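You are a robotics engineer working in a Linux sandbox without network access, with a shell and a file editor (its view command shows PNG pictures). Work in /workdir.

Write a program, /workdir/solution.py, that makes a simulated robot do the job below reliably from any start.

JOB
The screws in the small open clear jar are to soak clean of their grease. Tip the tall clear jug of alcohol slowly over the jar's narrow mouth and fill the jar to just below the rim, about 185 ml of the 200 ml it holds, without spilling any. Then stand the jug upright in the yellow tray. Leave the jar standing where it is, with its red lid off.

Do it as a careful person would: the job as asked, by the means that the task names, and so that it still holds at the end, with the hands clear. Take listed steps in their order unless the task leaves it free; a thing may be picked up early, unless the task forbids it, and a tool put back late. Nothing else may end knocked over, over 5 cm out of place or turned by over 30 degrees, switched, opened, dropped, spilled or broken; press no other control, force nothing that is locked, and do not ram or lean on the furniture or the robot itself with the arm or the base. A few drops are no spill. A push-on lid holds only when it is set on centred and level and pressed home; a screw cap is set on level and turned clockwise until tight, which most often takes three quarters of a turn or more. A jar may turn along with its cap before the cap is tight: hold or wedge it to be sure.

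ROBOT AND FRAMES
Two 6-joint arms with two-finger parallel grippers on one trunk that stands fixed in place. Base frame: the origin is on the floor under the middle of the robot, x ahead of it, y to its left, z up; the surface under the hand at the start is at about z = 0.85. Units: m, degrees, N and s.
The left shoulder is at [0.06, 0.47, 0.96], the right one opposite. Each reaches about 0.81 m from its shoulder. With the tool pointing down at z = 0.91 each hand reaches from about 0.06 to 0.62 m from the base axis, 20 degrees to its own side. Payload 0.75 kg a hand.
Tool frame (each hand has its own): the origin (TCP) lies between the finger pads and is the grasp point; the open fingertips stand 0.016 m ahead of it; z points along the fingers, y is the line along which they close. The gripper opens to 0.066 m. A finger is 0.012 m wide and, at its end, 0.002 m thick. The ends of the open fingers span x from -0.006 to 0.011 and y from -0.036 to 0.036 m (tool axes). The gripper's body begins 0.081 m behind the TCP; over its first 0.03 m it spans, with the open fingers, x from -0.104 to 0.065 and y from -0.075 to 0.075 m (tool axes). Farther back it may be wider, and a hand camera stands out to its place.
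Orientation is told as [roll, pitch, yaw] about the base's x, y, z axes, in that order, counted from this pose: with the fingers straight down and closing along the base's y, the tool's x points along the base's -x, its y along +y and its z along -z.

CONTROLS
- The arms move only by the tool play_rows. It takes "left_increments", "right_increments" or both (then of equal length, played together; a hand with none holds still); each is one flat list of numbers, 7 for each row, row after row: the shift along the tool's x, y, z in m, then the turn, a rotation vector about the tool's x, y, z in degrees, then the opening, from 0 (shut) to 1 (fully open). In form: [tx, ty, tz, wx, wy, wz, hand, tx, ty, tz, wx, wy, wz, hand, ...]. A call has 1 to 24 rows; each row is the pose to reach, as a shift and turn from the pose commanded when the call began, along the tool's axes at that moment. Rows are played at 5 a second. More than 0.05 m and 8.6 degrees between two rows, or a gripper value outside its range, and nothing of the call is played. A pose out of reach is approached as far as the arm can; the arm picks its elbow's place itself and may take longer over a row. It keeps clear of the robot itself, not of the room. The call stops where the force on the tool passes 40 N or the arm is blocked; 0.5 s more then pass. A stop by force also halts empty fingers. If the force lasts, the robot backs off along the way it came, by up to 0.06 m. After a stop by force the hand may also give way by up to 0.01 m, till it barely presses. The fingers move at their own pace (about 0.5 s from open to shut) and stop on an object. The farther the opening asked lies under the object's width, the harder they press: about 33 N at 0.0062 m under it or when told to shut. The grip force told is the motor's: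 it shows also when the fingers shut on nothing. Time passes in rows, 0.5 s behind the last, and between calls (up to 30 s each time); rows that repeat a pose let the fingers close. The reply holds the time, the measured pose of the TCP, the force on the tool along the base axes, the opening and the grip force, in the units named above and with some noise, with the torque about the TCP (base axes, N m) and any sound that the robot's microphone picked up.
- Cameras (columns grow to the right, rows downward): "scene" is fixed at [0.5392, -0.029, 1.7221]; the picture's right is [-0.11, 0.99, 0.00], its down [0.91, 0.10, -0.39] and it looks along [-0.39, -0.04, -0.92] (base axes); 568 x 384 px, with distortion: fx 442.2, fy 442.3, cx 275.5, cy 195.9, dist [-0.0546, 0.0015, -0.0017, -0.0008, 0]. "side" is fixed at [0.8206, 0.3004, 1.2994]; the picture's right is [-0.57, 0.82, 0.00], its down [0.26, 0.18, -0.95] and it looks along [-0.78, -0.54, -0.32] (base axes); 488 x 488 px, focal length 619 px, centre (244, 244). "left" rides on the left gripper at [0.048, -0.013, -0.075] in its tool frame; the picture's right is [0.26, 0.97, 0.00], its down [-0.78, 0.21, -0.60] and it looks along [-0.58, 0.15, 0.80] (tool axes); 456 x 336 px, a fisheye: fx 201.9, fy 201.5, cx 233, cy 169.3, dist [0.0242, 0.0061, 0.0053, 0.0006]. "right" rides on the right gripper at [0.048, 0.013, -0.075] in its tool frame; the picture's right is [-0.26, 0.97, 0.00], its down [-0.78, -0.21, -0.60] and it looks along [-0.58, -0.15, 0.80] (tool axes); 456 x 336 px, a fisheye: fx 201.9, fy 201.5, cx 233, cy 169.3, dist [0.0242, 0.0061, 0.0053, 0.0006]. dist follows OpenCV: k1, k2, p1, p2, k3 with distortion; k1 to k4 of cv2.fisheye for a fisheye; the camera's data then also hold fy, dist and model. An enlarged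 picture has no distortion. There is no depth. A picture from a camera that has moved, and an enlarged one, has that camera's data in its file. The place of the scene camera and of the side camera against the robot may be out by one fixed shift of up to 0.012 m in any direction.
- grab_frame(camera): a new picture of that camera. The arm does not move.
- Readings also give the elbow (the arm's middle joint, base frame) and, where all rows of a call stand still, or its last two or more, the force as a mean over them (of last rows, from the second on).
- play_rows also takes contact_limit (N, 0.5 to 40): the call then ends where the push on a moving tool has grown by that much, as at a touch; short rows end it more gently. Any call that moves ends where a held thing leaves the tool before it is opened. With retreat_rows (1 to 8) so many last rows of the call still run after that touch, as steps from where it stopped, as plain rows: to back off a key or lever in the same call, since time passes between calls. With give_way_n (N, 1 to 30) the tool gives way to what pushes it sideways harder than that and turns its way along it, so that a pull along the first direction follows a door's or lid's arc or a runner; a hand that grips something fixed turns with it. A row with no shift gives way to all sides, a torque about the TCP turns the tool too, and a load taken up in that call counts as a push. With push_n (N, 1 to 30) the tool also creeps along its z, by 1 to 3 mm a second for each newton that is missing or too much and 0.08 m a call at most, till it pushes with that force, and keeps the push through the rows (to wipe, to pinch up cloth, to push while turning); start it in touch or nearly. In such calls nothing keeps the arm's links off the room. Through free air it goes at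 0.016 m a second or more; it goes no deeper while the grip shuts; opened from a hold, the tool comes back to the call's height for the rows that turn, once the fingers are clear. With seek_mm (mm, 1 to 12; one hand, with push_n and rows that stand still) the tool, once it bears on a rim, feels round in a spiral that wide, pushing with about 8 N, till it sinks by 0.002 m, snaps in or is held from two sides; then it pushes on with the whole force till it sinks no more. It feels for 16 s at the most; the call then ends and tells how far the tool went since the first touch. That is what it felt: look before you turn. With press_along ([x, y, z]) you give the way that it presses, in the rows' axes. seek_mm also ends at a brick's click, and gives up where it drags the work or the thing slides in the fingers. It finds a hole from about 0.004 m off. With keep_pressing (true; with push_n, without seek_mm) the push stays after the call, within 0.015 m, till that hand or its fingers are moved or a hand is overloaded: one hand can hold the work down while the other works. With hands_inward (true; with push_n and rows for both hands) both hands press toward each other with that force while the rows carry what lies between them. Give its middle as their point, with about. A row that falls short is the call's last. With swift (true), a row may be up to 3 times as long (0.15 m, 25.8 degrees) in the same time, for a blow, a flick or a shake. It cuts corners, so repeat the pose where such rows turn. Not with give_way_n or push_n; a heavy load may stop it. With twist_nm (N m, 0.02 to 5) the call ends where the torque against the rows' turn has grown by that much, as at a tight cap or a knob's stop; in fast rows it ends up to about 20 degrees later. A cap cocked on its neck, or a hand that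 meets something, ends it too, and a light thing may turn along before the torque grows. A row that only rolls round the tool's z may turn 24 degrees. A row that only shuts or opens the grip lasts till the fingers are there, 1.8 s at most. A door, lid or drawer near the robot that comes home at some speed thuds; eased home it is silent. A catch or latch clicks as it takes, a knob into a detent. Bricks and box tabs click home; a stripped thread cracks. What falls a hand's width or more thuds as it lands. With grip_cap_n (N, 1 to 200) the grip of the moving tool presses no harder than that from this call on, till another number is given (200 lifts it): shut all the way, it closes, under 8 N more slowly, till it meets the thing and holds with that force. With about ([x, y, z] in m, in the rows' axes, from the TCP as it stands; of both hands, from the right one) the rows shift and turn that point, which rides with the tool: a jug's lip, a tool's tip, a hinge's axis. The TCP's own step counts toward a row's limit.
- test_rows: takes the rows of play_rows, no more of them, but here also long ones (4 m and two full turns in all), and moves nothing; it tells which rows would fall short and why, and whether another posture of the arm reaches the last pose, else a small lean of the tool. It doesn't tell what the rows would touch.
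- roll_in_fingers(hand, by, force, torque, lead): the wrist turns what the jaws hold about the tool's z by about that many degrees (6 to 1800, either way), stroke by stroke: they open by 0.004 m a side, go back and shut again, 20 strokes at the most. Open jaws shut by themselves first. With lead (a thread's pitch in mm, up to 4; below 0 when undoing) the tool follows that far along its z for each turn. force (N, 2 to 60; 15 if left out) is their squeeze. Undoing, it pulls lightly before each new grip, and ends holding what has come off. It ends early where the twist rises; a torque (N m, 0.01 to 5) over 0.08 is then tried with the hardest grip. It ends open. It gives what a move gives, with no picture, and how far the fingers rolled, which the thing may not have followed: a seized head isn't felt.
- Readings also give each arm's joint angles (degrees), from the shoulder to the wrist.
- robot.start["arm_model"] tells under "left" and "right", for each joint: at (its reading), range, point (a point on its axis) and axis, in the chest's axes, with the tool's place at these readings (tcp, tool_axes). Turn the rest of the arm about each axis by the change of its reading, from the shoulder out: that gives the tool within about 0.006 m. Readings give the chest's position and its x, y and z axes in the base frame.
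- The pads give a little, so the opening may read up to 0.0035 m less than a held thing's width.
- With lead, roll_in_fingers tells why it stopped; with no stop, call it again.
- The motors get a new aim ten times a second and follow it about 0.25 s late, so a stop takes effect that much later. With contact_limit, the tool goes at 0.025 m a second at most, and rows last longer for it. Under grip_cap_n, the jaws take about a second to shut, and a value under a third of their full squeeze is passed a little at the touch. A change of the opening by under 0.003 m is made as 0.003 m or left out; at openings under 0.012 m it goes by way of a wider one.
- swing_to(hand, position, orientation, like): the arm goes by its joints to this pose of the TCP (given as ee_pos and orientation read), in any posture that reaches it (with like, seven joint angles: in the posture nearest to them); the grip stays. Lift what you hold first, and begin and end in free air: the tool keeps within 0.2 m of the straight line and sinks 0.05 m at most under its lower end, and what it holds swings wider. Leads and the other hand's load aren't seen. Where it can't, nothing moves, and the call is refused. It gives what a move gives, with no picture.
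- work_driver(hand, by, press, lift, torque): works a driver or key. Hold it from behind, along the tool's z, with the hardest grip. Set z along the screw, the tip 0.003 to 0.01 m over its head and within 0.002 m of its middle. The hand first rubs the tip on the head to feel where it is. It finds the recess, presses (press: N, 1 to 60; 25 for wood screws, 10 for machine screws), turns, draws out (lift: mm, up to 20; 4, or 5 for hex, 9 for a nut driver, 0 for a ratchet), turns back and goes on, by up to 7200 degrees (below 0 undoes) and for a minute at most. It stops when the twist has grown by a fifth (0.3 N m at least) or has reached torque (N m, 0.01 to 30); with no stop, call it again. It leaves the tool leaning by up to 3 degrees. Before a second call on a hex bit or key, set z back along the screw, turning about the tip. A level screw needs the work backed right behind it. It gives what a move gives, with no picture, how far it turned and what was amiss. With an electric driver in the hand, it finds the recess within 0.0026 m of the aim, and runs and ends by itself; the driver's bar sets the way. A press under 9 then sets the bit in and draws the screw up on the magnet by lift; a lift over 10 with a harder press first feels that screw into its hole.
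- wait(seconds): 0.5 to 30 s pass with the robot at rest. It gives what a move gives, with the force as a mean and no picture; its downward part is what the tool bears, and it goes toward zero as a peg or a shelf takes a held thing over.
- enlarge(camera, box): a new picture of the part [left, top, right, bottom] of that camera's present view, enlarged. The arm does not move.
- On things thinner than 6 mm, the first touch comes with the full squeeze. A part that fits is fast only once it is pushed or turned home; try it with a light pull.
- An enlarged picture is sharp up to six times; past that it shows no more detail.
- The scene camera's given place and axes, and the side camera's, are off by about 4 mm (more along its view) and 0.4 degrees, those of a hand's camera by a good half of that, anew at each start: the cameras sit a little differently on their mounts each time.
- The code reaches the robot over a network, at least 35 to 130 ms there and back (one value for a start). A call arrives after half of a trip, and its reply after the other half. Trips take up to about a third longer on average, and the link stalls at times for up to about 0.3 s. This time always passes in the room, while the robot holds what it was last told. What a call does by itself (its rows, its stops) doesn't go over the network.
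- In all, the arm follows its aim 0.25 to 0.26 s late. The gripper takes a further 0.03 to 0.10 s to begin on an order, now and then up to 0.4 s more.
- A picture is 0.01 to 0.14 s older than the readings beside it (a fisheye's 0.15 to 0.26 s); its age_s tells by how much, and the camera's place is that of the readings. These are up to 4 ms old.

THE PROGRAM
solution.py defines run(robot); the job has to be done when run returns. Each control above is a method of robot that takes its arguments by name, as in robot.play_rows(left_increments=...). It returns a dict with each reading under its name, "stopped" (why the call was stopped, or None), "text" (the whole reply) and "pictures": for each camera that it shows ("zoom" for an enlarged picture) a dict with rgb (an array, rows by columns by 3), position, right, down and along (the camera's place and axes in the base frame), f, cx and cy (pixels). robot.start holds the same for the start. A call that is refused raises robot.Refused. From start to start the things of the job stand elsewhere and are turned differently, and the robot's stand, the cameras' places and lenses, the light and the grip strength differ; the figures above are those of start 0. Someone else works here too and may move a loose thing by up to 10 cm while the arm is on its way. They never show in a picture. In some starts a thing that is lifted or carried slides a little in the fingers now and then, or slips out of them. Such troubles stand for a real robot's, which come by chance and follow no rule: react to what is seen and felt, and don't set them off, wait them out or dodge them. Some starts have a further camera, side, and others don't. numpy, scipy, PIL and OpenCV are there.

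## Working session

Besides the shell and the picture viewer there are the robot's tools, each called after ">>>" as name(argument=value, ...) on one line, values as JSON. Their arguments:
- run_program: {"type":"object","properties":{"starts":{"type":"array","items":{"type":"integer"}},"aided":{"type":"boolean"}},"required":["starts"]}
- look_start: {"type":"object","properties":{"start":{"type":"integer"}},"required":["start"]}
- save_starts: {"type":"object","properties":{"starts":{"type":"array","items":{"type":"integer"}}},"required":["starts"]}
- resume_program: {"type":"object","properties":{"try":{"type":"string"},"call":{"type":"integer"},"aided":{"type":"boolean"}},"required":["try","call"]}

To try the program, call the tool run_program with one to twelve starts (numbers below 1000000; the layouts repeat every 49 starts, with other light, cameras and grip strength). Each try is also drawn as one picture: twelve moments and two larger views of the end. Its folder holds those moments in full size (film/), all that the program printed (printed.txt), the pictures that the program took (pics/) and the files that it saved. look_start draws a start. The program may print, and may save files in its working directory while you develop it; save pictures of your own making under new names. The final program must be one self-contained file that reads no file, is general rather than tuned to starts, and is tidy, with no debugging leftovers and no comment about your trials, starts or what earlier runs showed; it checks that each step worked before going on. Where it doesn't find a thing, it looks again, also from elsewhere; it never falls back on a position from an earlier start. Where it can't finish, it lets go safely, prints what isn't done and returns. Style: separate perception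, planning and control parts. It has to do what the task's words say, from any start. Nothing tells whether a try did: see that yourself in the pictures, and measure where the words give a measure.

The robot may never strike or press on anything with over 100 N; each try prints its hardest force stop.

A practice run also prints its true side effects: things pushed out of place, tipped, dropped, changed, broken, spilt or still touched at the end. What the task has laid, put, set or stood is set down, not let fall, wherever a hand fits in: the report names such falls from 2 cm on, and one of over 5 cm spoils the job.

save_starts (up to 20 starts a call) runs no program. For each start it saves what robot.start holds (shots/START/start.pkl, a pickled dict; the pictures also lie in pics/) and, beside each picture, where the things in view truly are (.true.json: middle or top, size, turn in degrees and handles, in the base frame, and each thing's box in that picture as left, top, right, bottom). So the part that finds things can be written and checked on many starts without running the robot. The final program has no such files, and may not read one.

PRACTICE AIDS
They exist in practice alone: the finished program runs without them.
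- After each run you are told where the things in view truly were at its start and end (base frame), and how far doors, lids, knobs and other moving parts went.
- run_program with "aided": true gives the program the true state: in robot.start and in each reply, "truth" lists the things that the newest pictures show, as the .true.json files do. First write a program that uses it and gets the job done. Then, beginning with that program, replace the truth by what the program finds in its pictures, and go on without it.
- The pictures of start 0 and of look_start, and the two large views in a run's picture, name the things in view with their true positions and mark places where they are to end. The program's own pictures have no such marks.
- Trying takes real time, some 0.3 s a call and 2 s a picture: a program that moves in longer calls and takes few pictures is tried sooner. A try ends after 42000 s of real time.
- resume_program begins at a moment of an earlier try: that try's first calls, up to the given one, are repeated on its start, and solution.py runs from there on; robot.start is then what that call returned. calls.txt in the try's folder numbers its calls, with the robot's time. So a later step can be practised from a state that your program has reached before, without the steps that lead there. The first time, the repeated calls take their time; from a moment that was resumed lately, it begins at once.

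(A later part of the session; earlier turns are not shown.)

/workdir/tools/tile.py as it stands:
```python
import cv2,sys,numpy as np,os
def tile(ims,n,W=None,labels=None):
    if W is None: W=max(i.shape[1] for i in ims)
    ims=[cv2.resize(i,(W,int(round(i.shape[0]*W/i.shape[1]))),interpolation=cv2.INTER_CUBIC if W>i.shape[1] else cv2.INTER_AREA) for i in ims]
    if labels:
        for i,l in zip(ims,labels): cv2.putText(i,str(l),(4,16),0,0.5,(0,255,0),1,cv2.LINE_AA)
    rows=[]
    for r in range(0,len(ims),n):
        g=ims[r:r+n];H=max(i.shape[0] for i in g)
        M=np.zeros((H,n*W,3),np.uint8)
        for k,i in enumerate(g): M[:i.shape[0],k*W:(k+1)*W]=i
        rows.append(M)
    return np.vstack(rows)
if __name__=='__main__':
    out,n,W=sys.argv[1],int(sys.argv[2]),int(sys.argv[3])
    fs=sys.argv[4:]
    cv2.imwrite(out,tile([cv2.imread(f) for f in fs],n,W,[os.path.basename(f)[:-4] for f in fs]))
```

```bash
cd /workdir; cat src/j_*; cat exp/dev3.py; cat my/m1.py; cat tools/runs.py tools/lib.py
```

```text
# ================================================================ control: the pour

WANTED_ML, ENOUGH_ML, BRIMFUL_ML = 184.0, 178.0, 198.0
FIRST_PORTION_ML, SAFE_PORTION_ML, DREGS_ML = 115.0, 45.0, 25.0
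LEVEL_FOUND = 0.1


class Filling:
    """How much the jar holds so far, whether a camera has confirmed that, and whether the jug has run out."""

    def __init__(self):
        self.ml, self.seen, self.run_out = 0.0, True, False

    def full(self):
        return self.ml >= ENOUGH_ML

    def ended(self):
        return self.full() or self.run_out

    def next_portion(self):
        """First the greater part, then what is missing; only half of that while the level is not seen."""
        if FIRST_PORTION_ML - self.ml > SAFE_PORTION_ML:
            return FIRST_PORTION_ML - self.ml
        missing = WANTED_ML - self.ml
        return missing if self.seen or missing < SAFE_PORTION_ML else missing / 2


class Pour:
    """Tips the jug over the jar while the other hand's camera watches.

    ring is the jar's ring in the pouring arm's frame, seen_ring the same in the watching arm's frame.
    """

    def __init__(self, carrier, filling):
        self.carrier, self.filling = carrier, filling
        self.arm, self.watcher = carrier.arm, carrier.other
        self.plan = self.wide = self.ring = self.seen_ring = None
        self.failed_yaws = []

    def brim(self):
        return tilt_holding(self.carrier.volume)

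    def look_for_jar(self):
        """Takes the jar's new place if the scene camera shows it elsewhere."""
        robot, bench = self.arm.robot, self.carrier.bench
        scene = take_picture(robot, "scene")
        jar = find_jar(scene, lambda point, reach: enlarge(robot, "scene", scene, point, reach))
        if jar is not None and 0.005 < norm(jar - bench.jar) < 0.13:
            bench.jar = jar

    def choose_direction(self):
        """Plans the pour, and once more with the vertical as the arm will read it there."""
        carrier, bench, grip = self.carrier, self.carrier.bench, self.carrier.grip
        jar = bench.jar + carrier.offset
        grip.up = carrier.up_at(pose(TOOL_DOWN, jar))
        for again in (False, True):
            if again:
                grip.up = carrier.up_at(grip.skewed(self.plan.skew).tool(self.plan.stage))
            self.plan = plan_pour(grip, self.watcher.links, jar, self.brim(), bench.clutter.room, LEAST_EASE,
                                  self.failed_yaws)
            if self.plan is None:
                raise Setback("the jar is out of reach")

    def take_places(self):
        """Brings the jug to its waiting place and the other hand to where it sees the jar."""
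        carrier, bench = self.carrier, self.carrier.bench
        carrier.grip = carrier.grip.skewed(self.plan.skew)
        carrier.carry(self.plan.stage)
        self.watcher.swing(self.plan.watch)
        self.wide = self.watcher.look()
        ring, share = fit_ring(self.closer(bench.jar, 0.12), standing(bench.jar), 0.075, 0.03, 0.1)
        if share > 0.3:
            ring, share = fit_ring(self.closer(origin(ring), 0.05), ring, 0.006, 0.015, 0.1)
        if share < JAR_FOUND:
            raise Setback("the jar is not where it stood")
        self.ring = standing(bench.jar + carrier.offset, carrier.grip.up)
        self.seen_ring = facing(ring, self.plan.stage)

    def closer(self, point, reach):
        return enlarge(self.arm.robot, self.watcher.name, self.wide, point, reach)

    def sight_from_side(self, reach):
        """The lip's state in the watching camera, and the way along its line of sight per unit of sideways offset."""
        jug = self.carrier.jug()
        zoom = self.closer(apply(self.seen_ring, [-0.025, 0, 0.025]), 0.085)
        ring, share = fit_ring(zoom, self.seen_ring)
        if share < 0.35 or norm(origin(ring) - origin(self.seen_ring)) > 0.008:
            raise Setback("the jar has moved")
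        guess = self.seen_ring @ inverse(facing(self.ring, jug)) @ jug
        fitted, quality = fit_jug(zoom, guess, 0.004 + reach, 0.0, 0.03 if reach else 0.01)
        seen, expected = lip_state(self.seen_ring, fitted), lip_state(self.ring, jug)
        sight = np.append(apply(inverse(self.seen_ring), zoom.position), 0)
        sight /= sight[1]
        change = seen - expected - (seen - expected)[1] * sight
        if (quality < 0.3 or norm(change[:3]) > 0.006 + reach or abs(change[3]) > 2.5 + 300 * reach or
                abs(seen[1] - expected[1]) > 0.015 + reach):
            return None
        if reach:
            self.seen_ring = facing(self.seen_ring, fitted)
        return seen, sight

    def offset_from_hand(self, view, seen, sight):
        """The lip's sideways offset at which the pouring hand's camera shows the far part of the ring."""
        offsets = np.arange(-0.025, 0.025, 0.0005)
        ring = ring_for(seen - seen[1] * sight, self.carrier.jug(), axis_of(self.ring))
        points, tangents = ring_curve(ring)
        scale = view.pixels_per_metre(origin(ring))
        scores = placed_scores(view, points - offsets[:, None, None] * (ring[:3, :3] @ sight[:3]), tangents,
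                               ring_evidence(view, scale, 0.001 * scale))
        best = offsets[scores.argmax()]
        return best if scores.max() > 0.14 and abs(best) < 0.024 else None

    def offset_from_above(self, seen):
        """The lip's sideways offset in the scene camera, against where that last saw the jar."""
        bench, jug = self.carrier.bench, self.carrier.jug()
        ring = facing(standing(bench.jar), jug)
        guess = ring @ inverse(ring_for(seen, jug, axis_of(self.ring))) @ jug
        zoom = enlarge(self.arm.robot, "scene", bench.overview, origin(guess) - 0.05 * axis_of(guess), 0.09)
        fitted, quality = fit_jug(zoom, guess, 0.01, 0.0, 0.04)
        lip = zoom.at_height(lip_of(fitted, UP), bench.jar[2] + seen[2])
        ahead, beside, _ = apply(inverse(facing(ring, fitted)), lip)
        return beside if quality > 0.2 and abs(ahead - seen[0]) < 0.007 else None

    def measure(self, reach=0.0):
        """Updates the ring's pose from the cameras; tells whether they show it and agree.

        With a reach, the ring is searched that far off, and three cameras vote on the sideways offset; the
        watching one, which looks along that way, counts least.
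        """
        view = self.carrier.check_hold()
        jug, found, agreed = self.carrier.jug(), self.sight_from_side(reach), False
        if found:
            (seen, sight), expected = found, lip_state(self.ring, jug)
            beside, agreed = expected[1], True
            if reach:
                votes = [vote for vote in (self.offset_from_hand(view, seen, sight), self.offset_from_above(seen))
                         if vote is not None and abs(vote - seen[1]) < 0.016]
                beside = np.median([seen[1], *votes, *votes])
                support = sum(abs(vote - beside) < 0.005 for vote in votes) + (abs(seen[1] - beside) < 0.010)
                agreed = support > (0 if reach > 0.01 else 1)
            change = seen + (beside - seen[1]) * sight - expected
            trust = [1, 1, 1, 0.7] if reach > 0.01 else [0.8, 0.6, 0.8, 0.5 if reach else 0.2]
            self.ring = ring_for(expected + trust * change, jug, axis_of(self.ring))
        return agreed

    def line_up(self):
        """Brings the lip down over the mouth at a tilt just short of pouring."""
        yaw, brim = self.plan.yaw, self.brim()
        self.carrier.carry(approach_pose(self.ring, yaw, brim))
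        agreed = self.measure(0.02) or self.measure(0.02)
        for short, raised in LINE_UP:
            if agreed:
                jug = pouring_pose(self.ring, yaw, brim - short, brim, raised)
                self.arm.move(self.carrier.grip.tool(jug), 0.02, 4.0)
                agreed = self.measure(0.004) or self.measure(0.004)
        if not agreed:
            raise Setback("the cameras do not agree that the lip is over the jar")

    def tilts(self, tools):
        return angle_between(axis_of(self.ring), axis_of(np.asarray(tools) @ self.carrier.grip.held))

    def take_stock(self, amount, doubt):
        """Books an amount as poured, and puts that right by the level that the watching camera shows."""
        self.carrier.volume -= amount
        self.filling.ml += amount
        views = []
        for _ in range(4):
            views.append(self.closer(apply(self.seen_ring, -0.015 * UP), 0.055))
            time.sleep(0.08)
        ml, clearness = jar_content(views, self.seen_ring, self.filling.ml, doubt)
        self.filling.seen = clearness > LEVEL_FOUND
        if self.filling.seen:
            self.filling.ml = ml

    def portion(self, wanted):
        """Pours in one steady move that ends with the flow cut off, reads the level and returns the tool's poses."""
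        carrier, start = self.carrier, self.arm.pose
        tools = carrier.grip.tool(plan_portion(self.ring, self.plan.yaw, carrier.volume, self.tilts(start), wanted))
        if self.arm.links.ease(tools).min() < -2:
            raise Setback("the pour is out of reach")
        try:
            self.arm.follow(tools)
        except Setback:
            amount = max(carrier.volume - jug_holds(self.tilts(self.arm.pose)), 0.0)
            if carrier.holding():
                self.stop_flow()
            self.take_stock(amount, 40.0)
            raise
        self.take_stock(poured(carrier.volume, self.tilts([start, *tools])), 12.0)
        return [start, *tools]

    def stop_flow(self):
        """Tips the jug back about its lip from wherever it is, rising so that its wall stays clear of the jar."""
        up, jug = axis_of(self.ring), self.carrier.jug()
        lip, back = lip_of(jug, up), turn(np.cross(axis_of(jug), up), CUT_OFF_TILT * CUT_OFF)
        self.arm.follow(pose(back, lip - back @ lip + np.outer(0.01 * CUT_OFF, up)) @ self.arm.pose)

    def fill(self):
        """Pours in portions till the level is right or the jug has run out.

        The jug may give in the fingers as it tips, so what is left in it is reckoned from how it sits afterwards.
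        """
        for _ in range(5):
            volume = self.carrier.volume
            tools = self.portion(self.filling.next_portion())
            self.filling.run_out = self.carrier.volume < DREGS_ML
            if self.filling.ended():
                return
            lined_up = self.measure() or self.measure(0.008)
            self.carrier.volume = volume - poured(volume, self.tilts(tools))
            if not lined_up:
                raise Setback("the lip is no longer seen over the jar")
        raise Setback("the level in the jar does not rise")

    def withdraw(self):
        """Raises the jug off the jar and sends the watching hand away."""
        if self.carrier.holding() and self.ring is not None:
            self.arm.recover()
            self.carrier.track()
            self.carrier.carry(self.plan.stage, checked=False)
        self.watcher.park()

    def run(self):
        """Fills the jar; where the cameras fail to guide the lip, it tries from another direction."""
        while not self.filling.ended():
            self.look_for_jar()
            self.ring = None
            self.choose_direction()
            try:
                self.take_places()
                self.line_up()
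                self.fill()
            except Setback as setback:
                self.failed_yaws.append(self.plan.yaw)
                if isinstance(setback, Slip) or not self.carrier.holding() or len(self.failed_yaws) > 2:
                    raise
                print("Pouring from another direction, because", setback)
            finally:
                self.withdraw()
# ---- dev instrumentation
import time as _time, pickle as _pickle, os as _os, traceback as _tb
np.set_printoptions(precision=4,suppress=True,linewidth=200)
try: START=int(_os.getcwd().split('start')[-1])
except Exception: START=-1
_log=open('log.txt','w');_T=[0.0,0]
def log(*a):
    print('%5.1f #%d'%tuple(_T),*a,file=_log);_log.flush()
def mm(v): return np.round(np.asarray(v)*1000,1)
def st(s): return '[%5.1f %5.1f %5.1f %5.1f]'%(s[0]*1e3,s[1]*1e3,s[2]*1e3-15.5,s[3])
class Logged:
    def __init__(s,robot): s._r=robot;s.start=robot.start;s.Refused=robot.Refused;s.t0=_time.time();s.last=robot.start
    def __getattr__(s,k):
        def call(**kw):
            r=getattr(s._r,k)(**kw);_T[1]+=1;s.last=r
            if r.get('t'): _T[0]=r['t']
            return r
        return call
def thing(r,name):
    for t in r.get('truth',[]):
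        if t['name']==name: return t
def wrap(owner,name,after):
    f=owner[name] if isinstance(owner,dict) else getattr(owner,name)
    def g(*a,**k):
        t=_time.process_time()
        try: r=f(*a,**k)
        except Setback as e:
            log(name,'SETBACK',e);raise
        x=after(r,*a)
        if x is not None: log(name,x,'(%.2fs)'%(_time.process_time()-t))
        return r
    if isinstance(owner,dict): owner[name]=g
    else: setattr(owner,name,g)
G=globals();SAVE=[]
def keep(kind,**k):
    SAVE.append(dict(kind=kind,t=_T[0],n=_T[1],**k))
def dump(): _pickle.dump(SAVE,open('save.pkl','wb'))
def _wet(b,robot):
    for dx in (-0.07,0.07): enlarge(robot,'scene',b.overview,b.jar*[1,1,0]+[dx,0,0.85],0.085);keep('wet',jar=b.jar)
    dump();return ''
wrap(G,'survey',lambda b,*a:_wet(b,a[0])+f'jug {mm(b.jug)} jar {mm(b.jar)} tray {mm(origin(b.tray))}')
wrap(G,'plan_leg',lambda l,*a:l and f'{l.name} lean {l.lean} pours {l.pours} tray {l.to_tray} cost {l.cost:.1f}')
wrap(G,'fit_jug',lambda r,v,g,*a:(keep('fit_jug',guess=g,fit=r[0],q=r[1]),None if not v.fisheye else f'{mm(origin(r[0])-origin(g))} lean {angle_between(axis_of(r[0]),axis_of(g)):.1f} q {r[1]:.2f}')[1])
wrap(G,'jug_surface',lambda r,v,j:(keep('surface',jug=j,r=r),f'{mm(r[0])} V {jug_volume(r[0]):.0f} score {r[1]:.2f}')[1])
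wrap(G,'search_held_jug',lambda r,v,g,*a:f'{mm(origin(r[0])-origin(g))} q {r[1]:.2f}')
wrap(G,'find_tray',lambda r,v,*a:f'{mm(origin(r[0]))} share {r[1]:.2f} ')
wrap(Carrier,'track',lambda r,c:(keep('track',jug=c.jug(),tool=c.arm.pose),f'centre {mm(origin(c.grip.held))} axis {np.round(axis_of(c.grip.held),3)} depth {mm(c.grip.depth())} q {c.quality:.2f} gap {c.arm.gap} tilt {angle_between(axis_of(c.jug()),c.grip.up):.1f} '+str((thing(c.arm.robot.last,"alcohol jug") or {}).get("tilt","")))[1])
wrap(Carrier,'reach_for',lambda r,c,*a:f'offset {mm(c.offset)} up {c.grip.up} V {c.volume or -1:.0f}')
wrap(Carrier,'set_down',lambda r,c,j:f'at {mm(r)} vs plan {mm(r+c.offset-origin(j))}')
wrap(Carrier,'let_go',lambda r,c:'')
wrap(Arm,'follow',lambda r,a,p,*k:f'{a.name} n {len(p)} err {mm(origin(a.pose)-origin(p[-1]))} {separation(a.pose,p[-1])[1]:.1f} ease {a.links.ease(np.array(p)).min():.0f} z {a.pose[2,3]:.4f} F {norm(a.robot.last[a.name+"_contact_force"]):.0f}')
wrap(Pour,'take_places',lambda r,p:f'yaw {p.plan.yaw} skew {p.plan.skew} brim {p.brim():.1f} seen {mm(origin(p.seen_ring)-p.carrier.bench.jar)} {axis_of(p.seen_ring)} eye {wrapped(azimuth(p.wide.position-origin(p.seen_ring))-p.plan.yaw):.0f} {norm(p.wide.position-origin(p.seen_ring)):.2f}')
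_M={}
def _side(r,p,reach):
    _M.clear();_M['exp']=lip_state(p.ring,p.carrier.jug());_M['obs']=r and r[0]
    keep('side',ring=p.seen_ring,exp=_M['exp'],obs=_M['obs'])
wrap(Pour,'sight_from_side',_side)
wrap(Pour,'offset_from_hand',lambda r,*a:_M.update(hand=r))
wrap(Pour,'offset_from_above',lambda r,*a:_M.update(above=r))
def _m(r,p,*a):
    jug=p.carrier.jug();s=lip_state(p.ring,jug)
    keep('measure',ring=p.seen_ring,state=s,jug=jug,myring=p.ring,**_M)
    sl=np.radians(90-s[3])-JUG_TAPER;c=(s[2]-RING_TO_MOUTH-(JAR_NECK_R+s[0])*np.tan(sl))*np.cos(sl)
    votes=' '.join(f'{k} '+('-' if _M[k] is None else '%.1f'%(_M[k]*1e3)) for k in('hand','above') if k in _M)
    return f'{int(r)} exp {st(_M["exp"])} obs {"-" if _M["obs"] is None else st(_M["obs"])} -> {st(s)} gap {c*1e3:.1f} {votes}'
wrap(Pour,'measure',_m)
def _pp(r,ring,yaw,volume,start,wanted):
    t=angle_between(axis_of(ring),axis_of(r));keep('portion',volume=volume,start=start,wanted=wanted,tilts=t,amount=wanted)
    return f'V {volume:.0f} brim {tilt_holding(volume):.1f} start {start:.1f} peak {t.max():.1f} rows {len(t)} amount {wanted:.0f}'
wrap(G,'plan_portion',_pp)
wrap(G,'jar_content',lambda r,views,ring,exp,doubt:(keep('level',ring=ring,expected=exp,result=r,count=len(views)),dump(),f'expected {exp:.0f} seen {r[0]:.0f} level {np.interp(r[0],JAR_VOLUMES,LEVELS)*1e3:.1f} clear {r[1]:.2f}')[2])
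wrap(G,'newly_yellow',lambda r,*a:'%.5f'%r)
def _withdraw(p):
    if p.carrier.holding() and p.ring is not None:
        p.arm.recover();p.carrier.track();log('tilt after %.1f'%p.tilts(p.arm.pose))
        p.carrier.carry(p.plan.stage,checked=False)
        p.closer(apply(p.seen_ring,-0.015*UP),0.055);keep('calm',ring=p.seen_ring)
    p.watcher.park()
Pour.withdraw=_withdraw
_play=Arm.play
def _p(a,c):
    q0=a.links.joints(a.pose);c0=a.links.joints(a.command);_play(a,c)
    SAVE.append(dict(kind='play',t=_T[0],n=_T[1],name=a.name,q0=q0,c0=c0,c=a.links.joints(np.array(c)),q=a.links.joints(a.pose),gap=a.gap,read=a.robot.last[a.name+'_joint angles'],force=a.robot.last[a.name+'_contact_force']))
Arm.play=_p
_run=run
def run(robot):
    robot=Logged(robot)
    try: _run(robot)
    except Exception:
        log(_tb.format_exc());print(_tb.format_exc()[-600:])
    keep('end');dump();log('end real %.0f'%(_time.time()-robot.t0))
exec(open('tools/runs.py').read())
# usage: m1.py run:call ...   side zoom / hand / above of a measure
def measure_data(E,n):
    i=[k for k,e in enumerate(E) if e['kind']=='measure' and e['n']==n][0]
    j=max(k for k in range(i) if E[k]['kind']=='track')
    m=E[i];fits=[e for e in E[j:i] if e['kind']=='fit_jug'];side=[e for e in E[j:i] if e['kind']=='side'][0]
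    return dict(m=m,track=E[j],hand=E[j]['files'][0],side=side['files'][0],sfit=fits[0],above=fits[1]['files'][0] if len(fits)>1 else None,afit=fits[1] if len(fits)>1 else None)
if __name__=='__main__':
  ims=[];labs=[]
  for a in sys.argv[1:]:
    run,n=a.split(':');E=entries(run.replace('_','_start'));d=measure_data(E,int(n))
    v=load(d['side']);g=170/np.percentile(v.rgb,80)
    ims.append(draw(v,[jug_curves(v,d['sfit']['fit'])[0],ring_curve(d['m']['ring'])[0][::3]],1,gain=g,rad=5)[::-1,::-1].copy());labs.append(a+' q%.2f'%d['sfit']['q'])
    v=load(d['hand']);g=170/np.percentile(v.rgb,80)
    ims.append(draw(v,[jug_curves(v,d['m']['jug'])[0][::2],ring_curve(d['m']['myring'])[0][::4]],2,box=(78,20,378,320),gain=g));labs.append('')
    if d['above']:
        v=load(d['above']);g=170/np.percentile(v.rgb,80)
        ims.append(draw(v,[jug_curves(v,d['afit']['fit'])[0]],1,gain=g));labs.append('q%.2f'%d['afit']['q'])
    else: ims.append(np.zeros((9,9,3),np.uint8));labs.append('')
  cv2.imwrite('my/a.png',tile(ims,3,420,labs))
exec(open('/workdir/tools/lib.py').read())
def entries(run):
    """saved entries; e['pic'](k) gives the file of the k-th last picture before it"""
    S=pickle.load(open(f'/workdir/runs/{run}/save.pkl','rb'))
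    calls=[l.split() for l in open(f'/workdir/runs/{run}/calls.txt').read().splitlines()]
    nums=[int(c[0]) for c in calls if c[-1] in('grab_frame','enlarge')]
    files=[f for f in sorted(glob.glob(f'/workdir/runs/{run}/pics/*.png')) if not os.path.basename(f).startswith('000')]
    for e in S: e['files']=[f for n,f in zip(nums,files) if n<=e['n']][::-1]
    return S
import glob,json,sys,pickle,time,os
sys.path.insert(0,'/workdir/tools')
from tile import tile
exec(''.join(open(f).read() for f in sorted(glob.glob('/workdir/src/*.py'))))
np.set_printoptions(precision=4,suppress=True,linewidth=170)
def load(f):
    p=json.load(open(f[:-4]+'.json'));p['rgb']=cv2.imread(f)[:,:,::-1].copy();return View(p)
def draw(v,sets,k=2,box=None,gain=1.0,rad=4):
    im=cv2.resize(np.clip(v.rgb[:,:,::-1]*gain,0,255).astype(np.uint8),None,fx=k,fy=k,interpolation=cv2.INTER_CUBIC)
    cols=[(0,255,0),(255,255,0),(0,255,255),(255,0,255),(255,128,0),(0,128,255)]
    for i,X in enumerate(sets):
        for a,b in (v.project(X) if np.shape(X)[-1]==3 else np.array(X)).reshape(-1,2):
            if abs(a)<5000 and abs(b)<5000: cv2.circle(im,(int(round((a*k-.5)*4)),int(round((b*k-.5)*4))),rad,cols[i%6],-1,cv2.LINE_AA,2)
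    if box: im=im[int(box[1]*k):int(box[3]*k),int(box[0]*k):int(box[2]*k)]
    return np.ascontiguousarray(im)
def tool_of(v,name):
    sg=1 if name=='left' else -1
    C=np.array([[0.26*sg,0.97,0],[-0.78,0.21*sg,-0.6],[-0.58,0.15*sg,0.8]]);U,_,V=np.linalg.svd(C);C=U@V
    R=v.axes.T@C;return pose(R,v.position-R@[0.048,-0.013*sg,-0.075])
```

```bash
cd /workdir; for s in 17 33; do echo == $s; grep -v -E " follow | track | newly_yellow|fit_jug" runs/016_start$s/log.txt | cut -c1-220; done
```

```text
== 17
  8.3 #5 find_tray [323.2  53.9 873.2] share 1.00  (0.34s)
  8.3 #7 survey jug [477.   3. 970.] jar [444.2 122.3 917. ] tray [323.2  53.9 873.2] (1.09s)
  8.3 #7 plan_leg left lean 30 pours False tray False cost 2.7 (1.01s)
 17.5 #10 jug_surface 63.0 V 232 score 0.33 (0.01s)
 20.3 #12 jug_surface 64.0 V 228 score 0.33 (0.01s)
 20.3 #12 reach_for offset [  2.8 -12.7   1.7] up [-0.1083 -0.0212  0.9939] V 234 (0.33s)
 27.5 #19 search_held_jug [-0.6 -1.9 -3.4] q 0.54 (0.11s)
 51.9 #39 let_go  (0.02s)
 51.9 #39 set_down at [321.4 238.5 972.3] vs plan [ 1.4 -1.5  2.3] (0.06s)
 55.9 #43 find_tray [323.1  53.7 873. ] share 1.00  (0.31s)
 55.9 #45 survey jug [324.8 235.1 970. ] jar [444.2 122.3 917. ] tray [323.1  53.7 873. ] (1.07s)
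 55.9 #45 plan_leg left lean 0 pours True tray True cost 0.4 (0.94s)
 62.0 #47 jug_surface 32.0 V 382 score 0.06 (0.01s)
 63.9 #49 jug_surface 65.0 V 223 score 0.44 (0.01s)
 63.9 #49 reach_for offset [10.  -5.7  2.3] up [-0.1108 -0.0167  0.9937] V 227 (0.31s)
 70.7 #56 search_held_jug [-2.6 -0.6  1.9] q 0.55 (0.11s)
 89.8 #75 let_go  (0.02s)
 89.8 #75 set_down at [317.5 237.5 968.3] vs plan [-2.5 -2.5 -1.7] (0.07s)
 93.4 #79 find_tray [323.   53.7 873.2] share 1.00  (0.30s)
 93.4 #81 survey jug [320.3 238.3 970. ] jar [444.2 122.3 917. ] tray [323.   53.7 873.2] (1.05s)
 93.4 #81 plan_leg left lean 0 pours True tray True cost 0.4 (0.96s)
 99.7 #83 jug_surface 60.5 V 244 score 0.20 (0.01s)
101.8 #85 jug_surface 64.0 V 228 score 0.51 (0.01s)
101.8 #85 reach_for offset [ 9.8 -5.9  2.3] up [-0.1075 -0.0149  0.9941] V 232 (0.31s)
109.1 #92 search_held_jug [ 2.1 -2.9  0.8] q 0.56 (0.12s)
111.2 #94 search_held_jug [  2.5   1.  -12.9] q 0.52 (0.12s)
129.9 #108 take_places yaw 100.0 skew -20 brim 58.5 seen [  8.9 -14.1 -14.5] [ 0.0662 -0.0257  0.9975] eye 97 0.28 (0.46s)
133.1 #113 measure 1 exp [  3.2  -1.4  44.9  50.9] obs [ -2.2  17.4  54.7  52.4] -> [ -2.2  17.4  54.7  51.9] gap 31.2 hand - above 1.2 (0.18s)
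136.8 #117 measure 0 exp [  2.1  -0.3  28.3  53.0] obs [ -3.2 -10.2  33.0  53.3] -> [ -4.2 -14.7  27.9  53.2] gap 11.3 hand - above -24.3 (0.18s)
136.8 #120 measure 0 exp [ -4.1 -14.7  28.0  53.1] obs [  0.4 -13.8  33.9  54.2] -> [ -1.2 -20.2  29.8  53.7] gap 11.4 hand - above -23.9 (0.19s)
136.8 #121 tilt after 53.7
178.6 #142 take_places yaw -150.0 skew -35 brim 58.5 seen [10.6  0.6 23.9] [ 0.0386 -0.0661  0.9971] eye 68 0.23 (0.53s)
183.1 #147 measure 1 exp [  0.2  -0.9  46.9  51.2] obs [  5.0   5.9  51.2  51.1] -> [  5.0   5.9  51.2  51.1] gap 23.3 hand - above -12.5 (0.24s)
186.3 #151 measure 1 exp [ -0.3  -2.5  28.7  52.6] obs [ -7.1 -15.3  28.9  53.9] -> [ -6.3 -11.7  28.1  53.2] gap 12.6 hand - above -17.8 (0.25s)
188.9 #155 measure 0 exp [  2.1  -2.0  19.6  55.2] obs [  4.4 -11.5  22.2  55.9] -> [  3.9  -7.7  21.7  55.5] gap 3.0 hand - above - (0.26s)
188.9 #157 measure 0 exp [  3.9  -7.6  21.8  55.5] obs - -> [  3.9  -7.6  21.8  55.5] gap 3.0  (0.16s)
188.9 #158 tilt after 55.5
228.1 #176 take_places yaw 80.0 skew 0 brim 58.5 seen [  7.1 -16.5 -22.8] [ 0.0694 -0.0163  0.9975] eye 113 0.36 (0.75s)
231.4 #181 measure 1 exp [  2.7  -0.5  44.3  51.3] obs [ -3.9 -16.8  51.1  49.9] -> [ -4.4  -6.5  54.6  50.3] gap 31.0 hand -6.5 above -5.1 (0.26s)
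234.8 #185 measure 1 exp [  1.7  -1.3  30.3  53.0] obs [  4.2  -9.3  30.2  52.4] -> [  3.4  -2.9  31.7  52.7] gap 9.7 hand -4.0 above -3.2 (0.28s)
237.2 #189 measure 1 exp [  0.6   0.6  20.8  54.9] obs [ -0.7  -2.3  20.3  54.4] -> [ -0.4  -1.2  20.4  54.7] gap 3.8 hand -3.5 above -1.2 (0.27s)
237.2 #189 plan_portion V 232 brim 58.5 start 54.7 peak 74.1 rows 24 amount 115 (0.00s)
243.4 #194 jar_content expected 107 seen 159 level -8.5 clear 0.39 (0.09s)
243.4 #196 measure 0 exp [  0.4   1.1  22.9  63.1] obs - -> [  0.4   1.1  22.9  63.1] gap 10.3  (0.18s)
243.4 #199 measure 1 exp [  0.3   1.1  23.1  63.1] obs [  3.9 -10.7  27.4  63.6] -> [  2.5  -1.7  28.5  63.4] gap 14.7 hand -3.5 above -1.8 (0.25s)
243.4 #199 plan_portion V 124 brim 68.8 start 63.4 peak 76.1 rows 15 amount 25 (0.00s)
249.1 #204 jar_content expected 184 seen 179 level 2.5 clear 0.45 (0.08s)
249.1 #205 tilt after 65.1
281.9 #224 let_go  (0.13s)
281.9 #224 set_down at [321.9  53.5 970.5] vs plan [-0.9 -0.8  4.3] (0.46s)
287.0 #228 find_tray [322.3  53.8 873.8] share 0.89  (0.47s)
287.0 #230 survey jug [330.1  59.5 970. ] jar [444.1 122.4 917. ] tray [322.3  53.8 873.8] (1.60s)
287.0 #230 end real 7340
== 33
  3.3 #5 find_tray [ 275.5 -175.2  887.2] share 1.00  (0.30s)
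  3.3 #7 survey jug [ 444.4 -284.6  970. ] jar [386.7   8.6 917. ] tray [ 275.5 -175.2  887.2] (0.99s)
  3.3 #7 plan_leg right lean 10 pours True tray True cost 0.7 (0.84s)
  8.7 #9 jug_surface 55.0 V 270 score 0.40 (0.01s)
 10.7 #11 jug_surface 56.0 V 265 score 0.28 (0.01s)
 10.7 #11 reach_for offset [-2.   7.6  3.9] up [0.0112 0.0707 0.9974] V 271 (0.31s)
 17.1 #18 search_held_jug [0.3 4.8 0. ] q 0.59 (0.11s)
 35.3 #34 take_places yaw -50.0 skew -35 brim 54.6 seen [ -0.2   8.  -15.6] [-0.0736 -0.0048  0.9973] eye 115 0.28 (0.47s)
 38.0 #39 measure 1 exp [  4.5   1.5  47.7  47.2] obs [  0.5   2.1  49.5  43.3] -> [ -0.6   6.4  51.2  44.5] gap 20.6 hand 9.5 above 6.4 (0.17s)
 40.9 #43 measure 1 exp [  2.0   2.4  29.6  49.0] obs [  4.9   4.0  33.2  46.8] -> [  4.7   2.1  31.9  47.9] gap 5.6 hand 2.0 above 0.9 (0.18s)
 43.2 #47 measure 1 exp [  0.9   0.9  26.4  50.8] obs [  1.6   3.7  28.9  49.2] -> [  2.0   0.7  27.4  50.0] gap 5.2 hand 0.5 above -0.6 (0.15s)
 43.2 #47 plan_portion V 271 brim 54.6 start 50.0 peak 69.8 rows 24 amount 115 (0.00s)
 48.8 #52 jar_content expected 102 seen 145 level -14.5 clear 0.33 (0.06s)
 48.8 #54 measure 0 exp [  0.1   0.1  23.0  59.0] obs - -> [  0.1   0.1  23.0  59.0] gap 8.2  (0.11s)
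 48.8 #57 measure 0 exp [  0.1   0.1  23.2  59.0] obs [ 10.5  10.0  32.0  58.5] -> [  8.4   6.0  30.2  58.8] gap 10.3 hand - above - (0.23s)
 48.8 #58 tilt after 58.8
 74.5 #71 take_places yaw -80.0 skew 0 brim 64.1 seen [-19.3 -17.8   4.6] [-0.0434 -0.0393  0.9983] eye -120 0.34 (1.29s)
 77.9 #76 measure 1 exp [  1.9   1.8  39.0  56.9] obs [ -2.2   8.1  44.5  58.0] -> [ -5.3   3.9  46.4  57.7] gap 30.4 hand - above 3.9 (0.23s)
 80.7 #80 measure 1 exp [  0.4   1.4  26.0  58.8] obs [  6.6   2.7  25.6  58.0] -> [  5.2   2.1  25.7  58.4] gap 7.7 hand 2.5 above 2.2 (0.21s)
 82.6 #84 measure 1 exp [ -0.8   0.5  17.4  60.9] obs [  2.5   1.3  17.6  60.2] -> [  1.8   1.0  17.5  60.5] gap 3.4 hand 2.5 above 0.9 (0.25s)
 82.6 #84 plan_portion V 171 brim 64.1 start 60.5 peak 73.0 rows 15 amount 39 (0.00s)
 86.5 #89 jar_content expected 183 seen 146 level -14.0 clear 0.32 (0.08s)
 86.5 #91 measure 1 exp [  1.3  -0.4  19.5  61.5] obs [  2.3  -1.1  18.7  61.1] -> [  2.4  -0.4  18.6  61.4] gap 4.6  (0.15s)
 86.5 #91 plan_portion V 135 brim 67.7 start 61.4 peak 76.6 rows 17 amount 38 (0.00s)
 91.3 #96 jar_content expected 184 seen 159 level -8.5 clear 0.29 (0.08s)
 91.3 #98 measure 1 exp [  0.1   1.0  18.2  65.3] obs [  0.6   0.6  18.1  64.5] -> [  0.6   1.0  18.0  65.1] gap 6.9  (0.17s)
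 91.3 #98 plan_portion V 98 brim 71.6 start 65.1 peak 79.1 rows 15 amount 25 (0.00s)
 95.7 #103 jar_content expected 184 seen 180 level 3.0 clear 0.37 (0.11s)
 95.7 #104 tilt after 67.8
127.9 #125 let_go  (0.12s)
127.9 #125 set_down at [ 276.6 -175.2  973. ] vs plan [ 1.3 -0.3 -7.3] (0.35s)
131.8 #129 find_tray [ 274.7 -174.8  887.1] share 0.93  (0.49s)
131.8 #131 survey jug [ 272.9 -175.5  970. ] jar [386.7   8.6 917. ] tray [ 274.7 -174.8  887.1] (1.64s)
131.8 #131 end real 7668
```

```bash
cd /workdir; for s in 34 22; do echo == $s; grep -v -E " follow | track | newly_yellow|fit_jug|let_go" runs/016_start$s/log.txt | cut -c1-200; done
```

```text
== 34
  8.8 #5 find_tray [268.7  30.7 880.1] share 1.00  (0.28s)
  8.8 #7 survey jug [ 331.5 -135.3  970. ] jar [405.6 144.6 917. ] tray [268.7  30.7 880.1] (0.92s)
  8.8 #7 plan_leg right lean 20 pours False tray False cost 3.0 (0.78s)
 15.2 #9 jug_surface 55.5 V 267 score 0.47 (0.01s)
 17.3 #11 jug_surface 54.5 V 272 score 0.38 (0.01s)
 17.3 #11 reach_for offset [ 10.7 -22.9   2.5] up [0.0159 0.0463 0.9988] V 274 (0.30s)
 22.9 #16 search_held_jug [-7.   3.1  3.5] q 0.56 (0.11s)
 25.9 #20 search_held_jug [  2.2  -5.4 -18.5] q 0.60 (0.11s)
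 31.6 #25 search_held_jug [  0.6   1.1 -17.1] q 0.58 (0.13s)
 50.0 #42 set_down at [425.    1.8 968. ] vs plan [ 0.   1.8 -2. ] (0.08s)
 55.5 #46 find_tray [268.9  30.8 879.7] share 1.00  (0.35s)
 55.5 #48 survey jug [426.   -0.6 970. ] jar [405.6 144.6 917. ] tray [268.9  30.8 879.7] (1.12s)
 55.5 #48 plan_leg left lean 20 pours False tray False cost 2.1 (0.86s)
 64.4 #51 jug_surface 53.0 V 279 score 0.40 (0.01s)
 67.2 #53 jug_surface 56.0 V 265 score 0.69 (0.01s)
 67.2 #53 reach_for offset [  5.6 -19.9   9. ] up [-0.0531  0.0491  0.9974] V 276 (0.34s)
 75.4 #62 search_held_jug [-7.6 -1.6  0.1] q 0.56 (0.11s)
101.0 #81 set_down at [322.5 372.8 965.7] vs plan [ 2.5 -2.2 -4.3] (0.07s)
103.7 #85 find_tray [268.7  30.7 880.1] share 1.00  (0.29s)
103.7 #87 survey jug [324. 369. 970.] jar [405.6 144.6 917. ] tray [268.7  30.7 880.1] (0.99s)
103.7 #87 plan_leg left lean 0 pours True tray True cost 0.4 (0.72s)
108.5 #89 jug_surface 58.5 V 253 score 0.41 (0.01s)
111.6 #91 reach_for SETBACK the jug is not where it stood
115.0 #95 find_tray [268.8  30.8 879.8] share 1.00  (0.28s)
115.0 #97 survey jug [324. 369. 970.] jar [405.6 144.6 917. ] tray [268.8  30.8 879.8] (0.96s)
115.0 #97 plan_leg left lean 10 pours True tray True cost 0.9 (0.78s)
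119.8 #99 jug_surface 54.0 V 275 score 0.26 (0.01s)
121.9 #101 jug_surface 57.5 V 258 score 0.63 (0.01s)
121.9 #101 reach_for offset [  7.2 -18.2   5.4] up [-0.069   0.0254  0.9973] V 262 (0.30s)
128.9 #108 search_held_jug [-1.4 -6.9  1.5] q 0.55 (0.10s)
156.5 #126 take_places yaw -160.0 skew -35 brim 55.5 seen [ -1.7 -29.5   2.6] [0.0298 0.0421 0.9987] eye 86 0.22 (0.51s)
160.2 #131 measure 1 exp [  4.9  -0.6  47.1  48.2] obs [ -7.9  -4.0  40.6  49.7] -> [ -7.9  -4.0  40.6  49.2] gap 21.3 hand - above - (0.18s)
162.6 #135 measure 0 exp [  3.0  -1.7  31.9  50.2] obs [  2.4 -15.3  30.6  51.7] -> [  2.5  -9.9  30.8  50.9] gap 8.3 hand - above - (0.19s)
162.6 #137 measure 0 exp [  2.5  -9.9  30.6  50.9] obs - -> [  2.5  -9.9  30.6  50.9] gap 8.1  (0.11s)
162.6 #138 tilt after 50.9
202.2 #158 take_places yaw 90.0 skew 0 brim 55.5 seen [ 26.  -24.6  10.1] [-0.0269  0.0056  0.9996] eye 111 0.29 (0.85s)
205.1 #162 measure 0 exp [  1.8  -1.3  44.8  48.3] obs - -> [  1.8  -1.3  44.8  48.3] gap 17.7  (0.11s)
205.1 #164 measure 0 exp [  2.0  -1.4  44.9  48.2] obs - -> [  2.0  -1.4  44.9  48.2] gap 17.6  (0.14s)
205.1 #165 tilt after 48.2
221.7 #173 take_places SETBACK the jug has slid too far in the fingers
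226.9 #176 search_held_jug [ 0.4 -0.  -0.9] q 0.53 (0.18s)
240.5 #187 set_down at [456.9 252.6 967.7] vs plan [ 1.9 -2.4 -2.3] (0.10s)
244.3 #191 find_tray [268.8  30.7 880.2] share 1.00  (0.39s)
244.3 #193 survey jug [457.5 251.2 970. ] jar [405.6 144.6 917. ] tray [268.8  30.7 880.2] (1.33s)
244.3 #193 plan_leg left lean 10 pours True tray True cost 0.8 (1.00s)
250.7 #195 jug_surface 53.0 V 279 score 0.25 (0.01s)
253.1 #197 jug_surface 57.5 V 258 score 0.71 (0.01s)
253.1 #197 reach_for offset [  7.5 -18.6   6.7] up [-0.0688  0.0287  0.9972] V 262 (0.42s)
260.1 #204 search_held_jug [-2.5 -5.  -0.1] q 0.56 (0.16s)
287.8 #222 take_places yaw -160.0 skew -35 brim 55.5 seen [ -1.6 -30.2   2.9] [0.0329 0.0442 0.9985] eye 87 0.22 (0.67s)
291.4 #227 measure 1 exp [  6.4  -1.7  47.9  48.1] obs [ -3.1  -4.7  43.8  49.8] -> [ -3.3 -10.0  41.8  49.3] gap 19.3 hand - above -10.0 (0.28s)
294.0 #230 measure 0 exp [  3.6  -1.1  31.0  50.2] obs - -> [  3.6  -1.1  31.0  50.2] gap 7.2  (0.16s)
294.0 #232 measure 0 exp [  3.6  -1.1  30.9  50.2] obs - -> [  3.6  -1.1  30.9  50.2] gap 7.2  (0.15s)
294.0 #233 tilt after 50.2
316.2 #243 take_places SETBACK the left arm was stopped (stopped in row 19 (left hand): the force on the tool passed its limit at 40 N (the readings are from after the stop); the commanded pose is now
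334.0 #254 take_places yaw -140.0 skew -20 brim 55.5 seen [ -5.5 -17.6   0.8] [0.021  0.0143 0.9997] eye 57 0.24 (0.69s)
337.9 #259 measure 1 exp [  3.5  -4.6  47.0  48.0] obs [ 13.1 -19.2  58.9  47.7] -> [ 13.1 -19.2  58.9  47.8] gap 20.8 hand - above - (0.29s)
341.8 #262 measure 0 exp [  2.2  -2.6  30.4  50.3] obs - -> [  2.2  -2.6  30.4  50.3] gap 7.7  (0.16s)
341.8 #264 measure 0 exp [  2.1  -2.5  30.5  50.3] obs - -> [  2.1  -2.5  30.5  50.3] gap 7.8  (0.19s)
341.8 #265 tilt after 50.3
383.4 #288 set_down at [379.8 357.4 966.3] vs plan [-0.2 -2.6 -3.7] (0.10s)
386.4 #292 find_tray [268.7  30.7 880.4] share 1.00  (0.44s)
386.4 #294 survey jug [382.1 353.8 970. ] jar [405.7 144.6 917. ] tray [268.7  30.7 880.4] (1.44s)
386.4 #294 plan_leg left lean 0 pours True tray True cost 1.1 (1.13s)
392.3 #296 jug_surface 53.0 V 279 score 0.46 (0.01s)
394.7 #298 jug_surface 58.0 V 256 score 0.55 (0.01s)
394.7 #298 reach_for offset [  8.3 -17.6   4. ] up [-0.078   0.0119  0.9969] V 271 (0.44s)
403.0 #307 search_held_jug [-2.4 -3.6 -0.6] q 0.54 (0.16s)
431.2 #325 take_places yaw -160.0 skew -35 brim 54.6 seen [ -1.6 -30.1   3.1] [0.0317 0.0437 0.9985] eye 87 0.22 (0.79s)
434.5 #330 measure 1 exp [  0.8  -0.8  41.9  46.6] obs [-17.4  -2.4  31.4  49.4] -> [-17.4  -2.4  31.4  48.6] gap 19.6 hand - above - (0.27s)
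437.4 #334 measure 1 exp [  3.6  -0.3  31.3  49.0] obs [  8.2 -15.8  32.6  51.2] -> [  7.4  -5.1  34.6  50.1] gap 7.8 hand - above -8.3 (0.25s)
439.7 #338 measure 0 exp [  2.1  -0.9  23.5  50.9] obs [  0.7 -18.1  19.5  53.3] -> [  0.4  -2.4  24.8  52.1] gap 5.4 hand - above -3.4 (0.24s)
439.7 #340 measure 0 exp [  0.4  -2.4  24.8  52.1] obs - -> [  0.4  -2.4  24.8  52.1] gap 5.5  (0.13s)
439.7 #341 tilt after 52.1
472.7 #356 take_places SETBACK the jug has slid too far in the fingers
496.5 #371 set_down at [514.9 190.6 971.7] vs plan [-0.1 -4.4  1.7] (0.10s)
503.4 #376 find_tray [268.8  30.8 880. ] share 1.00  (0.38s)
503.4 #378 survey jug [513.5 187.9 970. ] jar [403.8 145.2 917. ] tray [268.8  30.8 880. ] (1.33s)
503.4 #378 plan_leg left lean 0 pours True tray True cost 1.1 (1.00s)
511.4 #380 jug_surface 44.0 V 323 score 0.28 (0.01s)
513.8 #382 jug_surface 55.0 V 270 score 0.41 (0.01s)
513.8 #382 reach_for offset [  9.2 -16.9   8.9] up [-0.0668  0.0345  0.9972] V 300 (0.41s)
520.9 #389 search_held_jug [-1.9 -1.7 -1.2] q 0.56 (0.16s)
543.9 #405 take_places yaw -160.0 skew -35 brim 51.3 seen [ -1.  -32.3   4. ] [0.0329 0.0508 0.9982] eye 87 0.22 (0.60s)
547.1 #410 measure 1 exp [  2.7  -0.6  49.2  42.1] obs [-12.6  -8.3  41.8  45.6] -> [-12.7 -10.2  41.0  44.6] gap 21.5 hand - above -10.2 (0.30s)
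550.0 #413 measure 0 exp [  1.8   1.5  39.2  46.8] obs - -> [  1.8   1.5  39.2  46.8] gap 12.2  (0.15s)
550.0 #416 measure 1 exp [  1.7   1.3  38.4  46.9] obs [  3.7  -9.2  41.6  47.8] -> [  3.1   0.7  43.9  47.3] gap 15.3 hand - above 0.3 (0.28s)
553.1 #420 measure 0 exp [  2.9  -2.6  23.0  47.7] obs [ -3.2  -5.2  18.7  50.5] -> [ -2.0  -4.2  19.6  49.1] gap 1.0 hand - above - (0.32s)
553.1 #423 measure 0 exp [ -2.2  -4.3  19.4  49.1] obs [ -4.1   0.0  19.9  51.0] -> [ -3.7  -1.7  19.8  50.1] gap 2.8 hand - above - (0.29s)
553.1 #424 tilt after 50.1
586.1 #439 take_places SETBACK the jug has slid too far in the fingers
601.6 #446 search_held_jug [-0.3 -1.3 -2.5] q 0.50 (0.15s)
618.2 #459 set_down at [393.7  41.4 964.9] vs plan [-1.3 -3.6 -5.1] (0.13s)
627.4 #464 find_tray [268.9  30.8 880. ] share 1.00  (0.50s)
627.4 #466 survey jug [393.2  45.5 970. ] jar [398.5 146.  917. ] tray [268.9  30.8 880. ] (1.65s)
627.4 #466 plan_leg left lean 0 pours True tray True cost 1.1 (1.21s)
638.0 #469 reach_for SETBACK the jug is not where it stood
645.6 #471 end real 6512
== 22
  6.0 #5 find_tray [416.3 -95.7 873.8] share 1.00  (0.29s)
  6.0 #7 survey jug [ 481.4 -263.4  970. ] jar [477.4  93.9 917. ] tray [416.3 -95.7 873.8] (0.99s)
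  6.0 #7 plan_leg right lean 20 pours False tray False cost 4.4 (0.75s)
 12.1 #9 jug_surface 47.5 V 306 score 0.59 (0.01s)
 14.2 #11 jug_surface 50.0 V 294 score 0.54 (0.01s)
 14.2 #11 reach_for offset [-12.5   8.   -0.6] up [-0.0029 -0.0403  0.9992] V 304 (0.31s)
 21.1 #18 search_held_jug [-0.3  7.2  3.2] q 0.57 (0.11s)
 46.3 #38 set_down at [352.6  31.1 970.6] vs plan [2.6 1.1 0.6] (0.07s)
 53.2 #43 find_tray [416.2 -95.7 874. ] share 0.97  (0.30s)
 53.2 #45 survey jug [353.1  35.4 970. ] jar [477.4  93.9 917. ] tray [416.2 -95.7 874. ] (1.03s)
 53.2 #45 plan_leg left lean 0 pours True tray False cost 2.7 (0.73s)
 61.9 #48 jug_surface 48.5 V 301 score 0.23 (0.01s)
 64.0 #50 jug_surface 93.5 V 95 score 0.17 (0.01s)
 64.0 #50 reach_for offset [-12.5  14.9  -0.3] up [0.0807 0.0215 0.9965] V 199 (0.32s)
 69.6 #55 search_held_jug [-5.6 -3.4  3.3] q 0.59 (0.12s)
 71.5 #57 search_held_jug [  0.4  -0.7 -13.4] q 0.58 (0.12s)
 91.4 #71 take_places yaw -150.0 skew -35 brim 61.5 seen [-15.3 -17.1   9.4] [0.1473 0.094  0.9846] eye 72 0.20 (0.48s)
 95.6 #76 measure 1 exp [  1.8   1.0  43.3  53.9] obs [ -2.3  -6.6  41.8  56.5] -> [ -2.3  -6.6  41.8  55.7] gap 23.5 hand - above - (0.18s)
 98.2 #80 measure 0 exp [  1.4   1.2  23.3  55.8] obs [  2.1 -14.0  22.2  57.6] -> [  1.9  -7.9  22.4  56.7] gap 5.4 hand - above - (0.17s)
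 98.2 #83 measure 0 exp [  2.0  -7.8  22.4  56.7] obs [  3.8 -11.5  20.6  58.1] -> [  3.4 -10.1  20.9  57.4] gap 3.8 hand - above - (0.18s)
 98.2 #84 tilt after 57.4
121.1 #98 take_places yaw -170.0 skew -50 brim 61.5 seen [-16.9   8.5  -0.5] [0.1172 0.0116 0.993 ] eye 85 0.23 (0.79s)
124.9 #103 measure 1 exp [ -1.8   3.7  44.2  54.8] obs [  1.6  -3.3  45.8  54.8] -> [  2.0   5.2  49.1  54.8] gap 26.7 hand - above 5.2 (0.29s)
128.0 #107 measure 0 exp [ -0.8   1.2  29.2  56.0] obs [  0.3  -7.4  22.8  57.3] -> [  0.1  -4.0  24.1  56.6] gap 7.7 hand - above - (0.27s)
128.0 #110 measure 0 exp [  0.2  -4.1  24.0  56.7] obs [  2.4 -10.3  23.5  56.9] -> [  1.8  -0.1  27.7  56.8] gap 10.0 hand - above 2.6 (0.31s)
128.0 #111 tilt after 56.7
151.4 #122 take_places SETBACK the jug has slid too far in the fingers
168.8 #136 set_down at [516.8 209.8 967.3] vs plan [ 1.8 -0.2 -2.7] (0.50s)
173.1 #140 find_tray [416.1 -95.8 873.5] share 1.00  (0.43s)
173.1 #142 survey jug [515.1 211.9 970. ] jar [476.2  95.8 917. ] tray [416.1 -95.8 873.5] (1.55s)
173.1 #142 plan_leg left lean 0 pours True tray False cost 2.3 (1.00s)
180.3 #144 jug_surface 54.5 V 272 score 0.19 (0.01s)
182.6 #146 jug_surface 56.5 V 263 score 0.39 (0.01s)
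182.6 #146 reach_for offset [-11.8  10.6  -3.6] up [0.0698 0.0614 0.9957] V 267 (0.68s)
191.0 #155 search_held_jug [ 0.7 -6.1  0.7] q 0.57 (0.17s)
216.0 #174 take_places yaw -150.0 skew -35 brim 55.1 seen [-17.4  18.   -7.4] [0.064  0.0784 0.9949] eye 71 0.24 (1.06s)
219.9 #179 measure 1 exp [  2.3   0.2  47.0  47.5] obs [  3.3  11.2  50.5  47.5] -> [ -1.4   0.3  46.8  47.5] gap 20.6 hand - above 0.3 (0.28s)
222.5 #183 measure 0 exp [  1.2   4.1  35.5  49.5] obs [  7.2  14.6  38.0  49.5] -> [  2.6   4.2  34.7  49.5] gap 10.3 hand - above 4.3 (0.26s)
222.5 #186 measure 0 exp [  2.7   4.2  34.7  49.5] obs [  6.5  20.0  36.8  48.5] -> [  0.9   4.4  32.2  49.0] gap 9.0 hand - above 4.6 (0.28s)
222.5 #187 tilt after 49.0
260.9 #205 take_places yaw 70.0 skew 0 brim 55.1 seen [-5.7 16.3  9.4] [-0.0083 -0.1344  0.9909] eye 116 0.40 (1.05s)
264.0 #210 measure 1 exp [  3.7  -1.3  48.1  48.3] obs [  7.7  -3.3  34.9  48.6] -> [  7.3  -2.5  35.2  48.5] gap 6.9 hand -2.5 above 0.2 (0.29s)
266.0 #214 measure 1 exp [ -0.4  -0.8  32.7  49.6] obs [  4.1  -9.3  31.5  49.5] -> [ -0.5  -0.6  34.2  49.5] gap 11.8 hand -0.5 above 3.1 (0.26s)
268.0 #218 measure 1 exp [  1.3  -0.4  21.4  51.6] obs [  0.2   2.4  16.5  53.7] -> [  0.5   1.3  17.5  52.7] gap -0.3 hand 1.0 above 7.3 (0.28s)
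268.0 #218 plan_portion V 267 brim 55.1 start 52.7 peak 71.4 rows 24 amount 115 (0.00s)
274.0 #223 jar_content expected 114 seen 113 level -25.5 clear 0.45 (0.11s)
274.0 #225 measure 1 exp [ -2.7  -0.8  18.6  60.1] obs [ -1.0  -3.7  16.4  59.7] -> [ -2.6  -0.8  17.6  60.0] gap 5.2  (0.19s)
274.0 #225 plan_portion V 157 brim 65.5 start 60.0 peak 78.1 rows 21 amount 71 (0.00s)
280.1 #230 jar_content expected 184 seen 182 level 4.5 clear 0.45 (0.10s)
280.1 #231 tilt after 67.0
311.4 #249 set_down at [364.3  43.1 971.3] vs plan [-0.7 -1.9  1.3] (0.29s)
316.4 #253 find_tray [416.3 -95.8 873.7] share 0.99  (0.40s)
316.4 #255 survey jug [362.4  39.2 970. ] jar [476.3  95.8 917. ] tray [416.3 -95.8 873.7] (1.68s)
316.4 #255 plan_leg right lean 20 pours False tray True cost 0.3 (0.69s)
326.1 #258 jug_surface 92.5 V 99 score 0.23 (0.01s)
328.8 #260 jug_surface 88.5 V 117 score 0.30 (0.01s)
328.8 #260 reach_for offset [-12.6   5.1  -1.3] up [0.022  0.0031 0.9998] V 112 (0.67s)
334.5 #265 search_held_jug [-8.2  2.5  6.2] q 0.57 (0.19s)
355.9 #283 set_down at [414.9 -93.3 974.3] vs plan [-0.3  2.8  7.6] (0.26s)
360.7 #287 find_tray [416.6 -95.  874.6] share 0.96  (0.49s)
360.7 #289 survey jug [412.8 -98.2 970. ] jar [476.3  95.8 917. ] tray [416.6 -95.  874.6] (1.68s)
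360.7 #289 end real 10084
```

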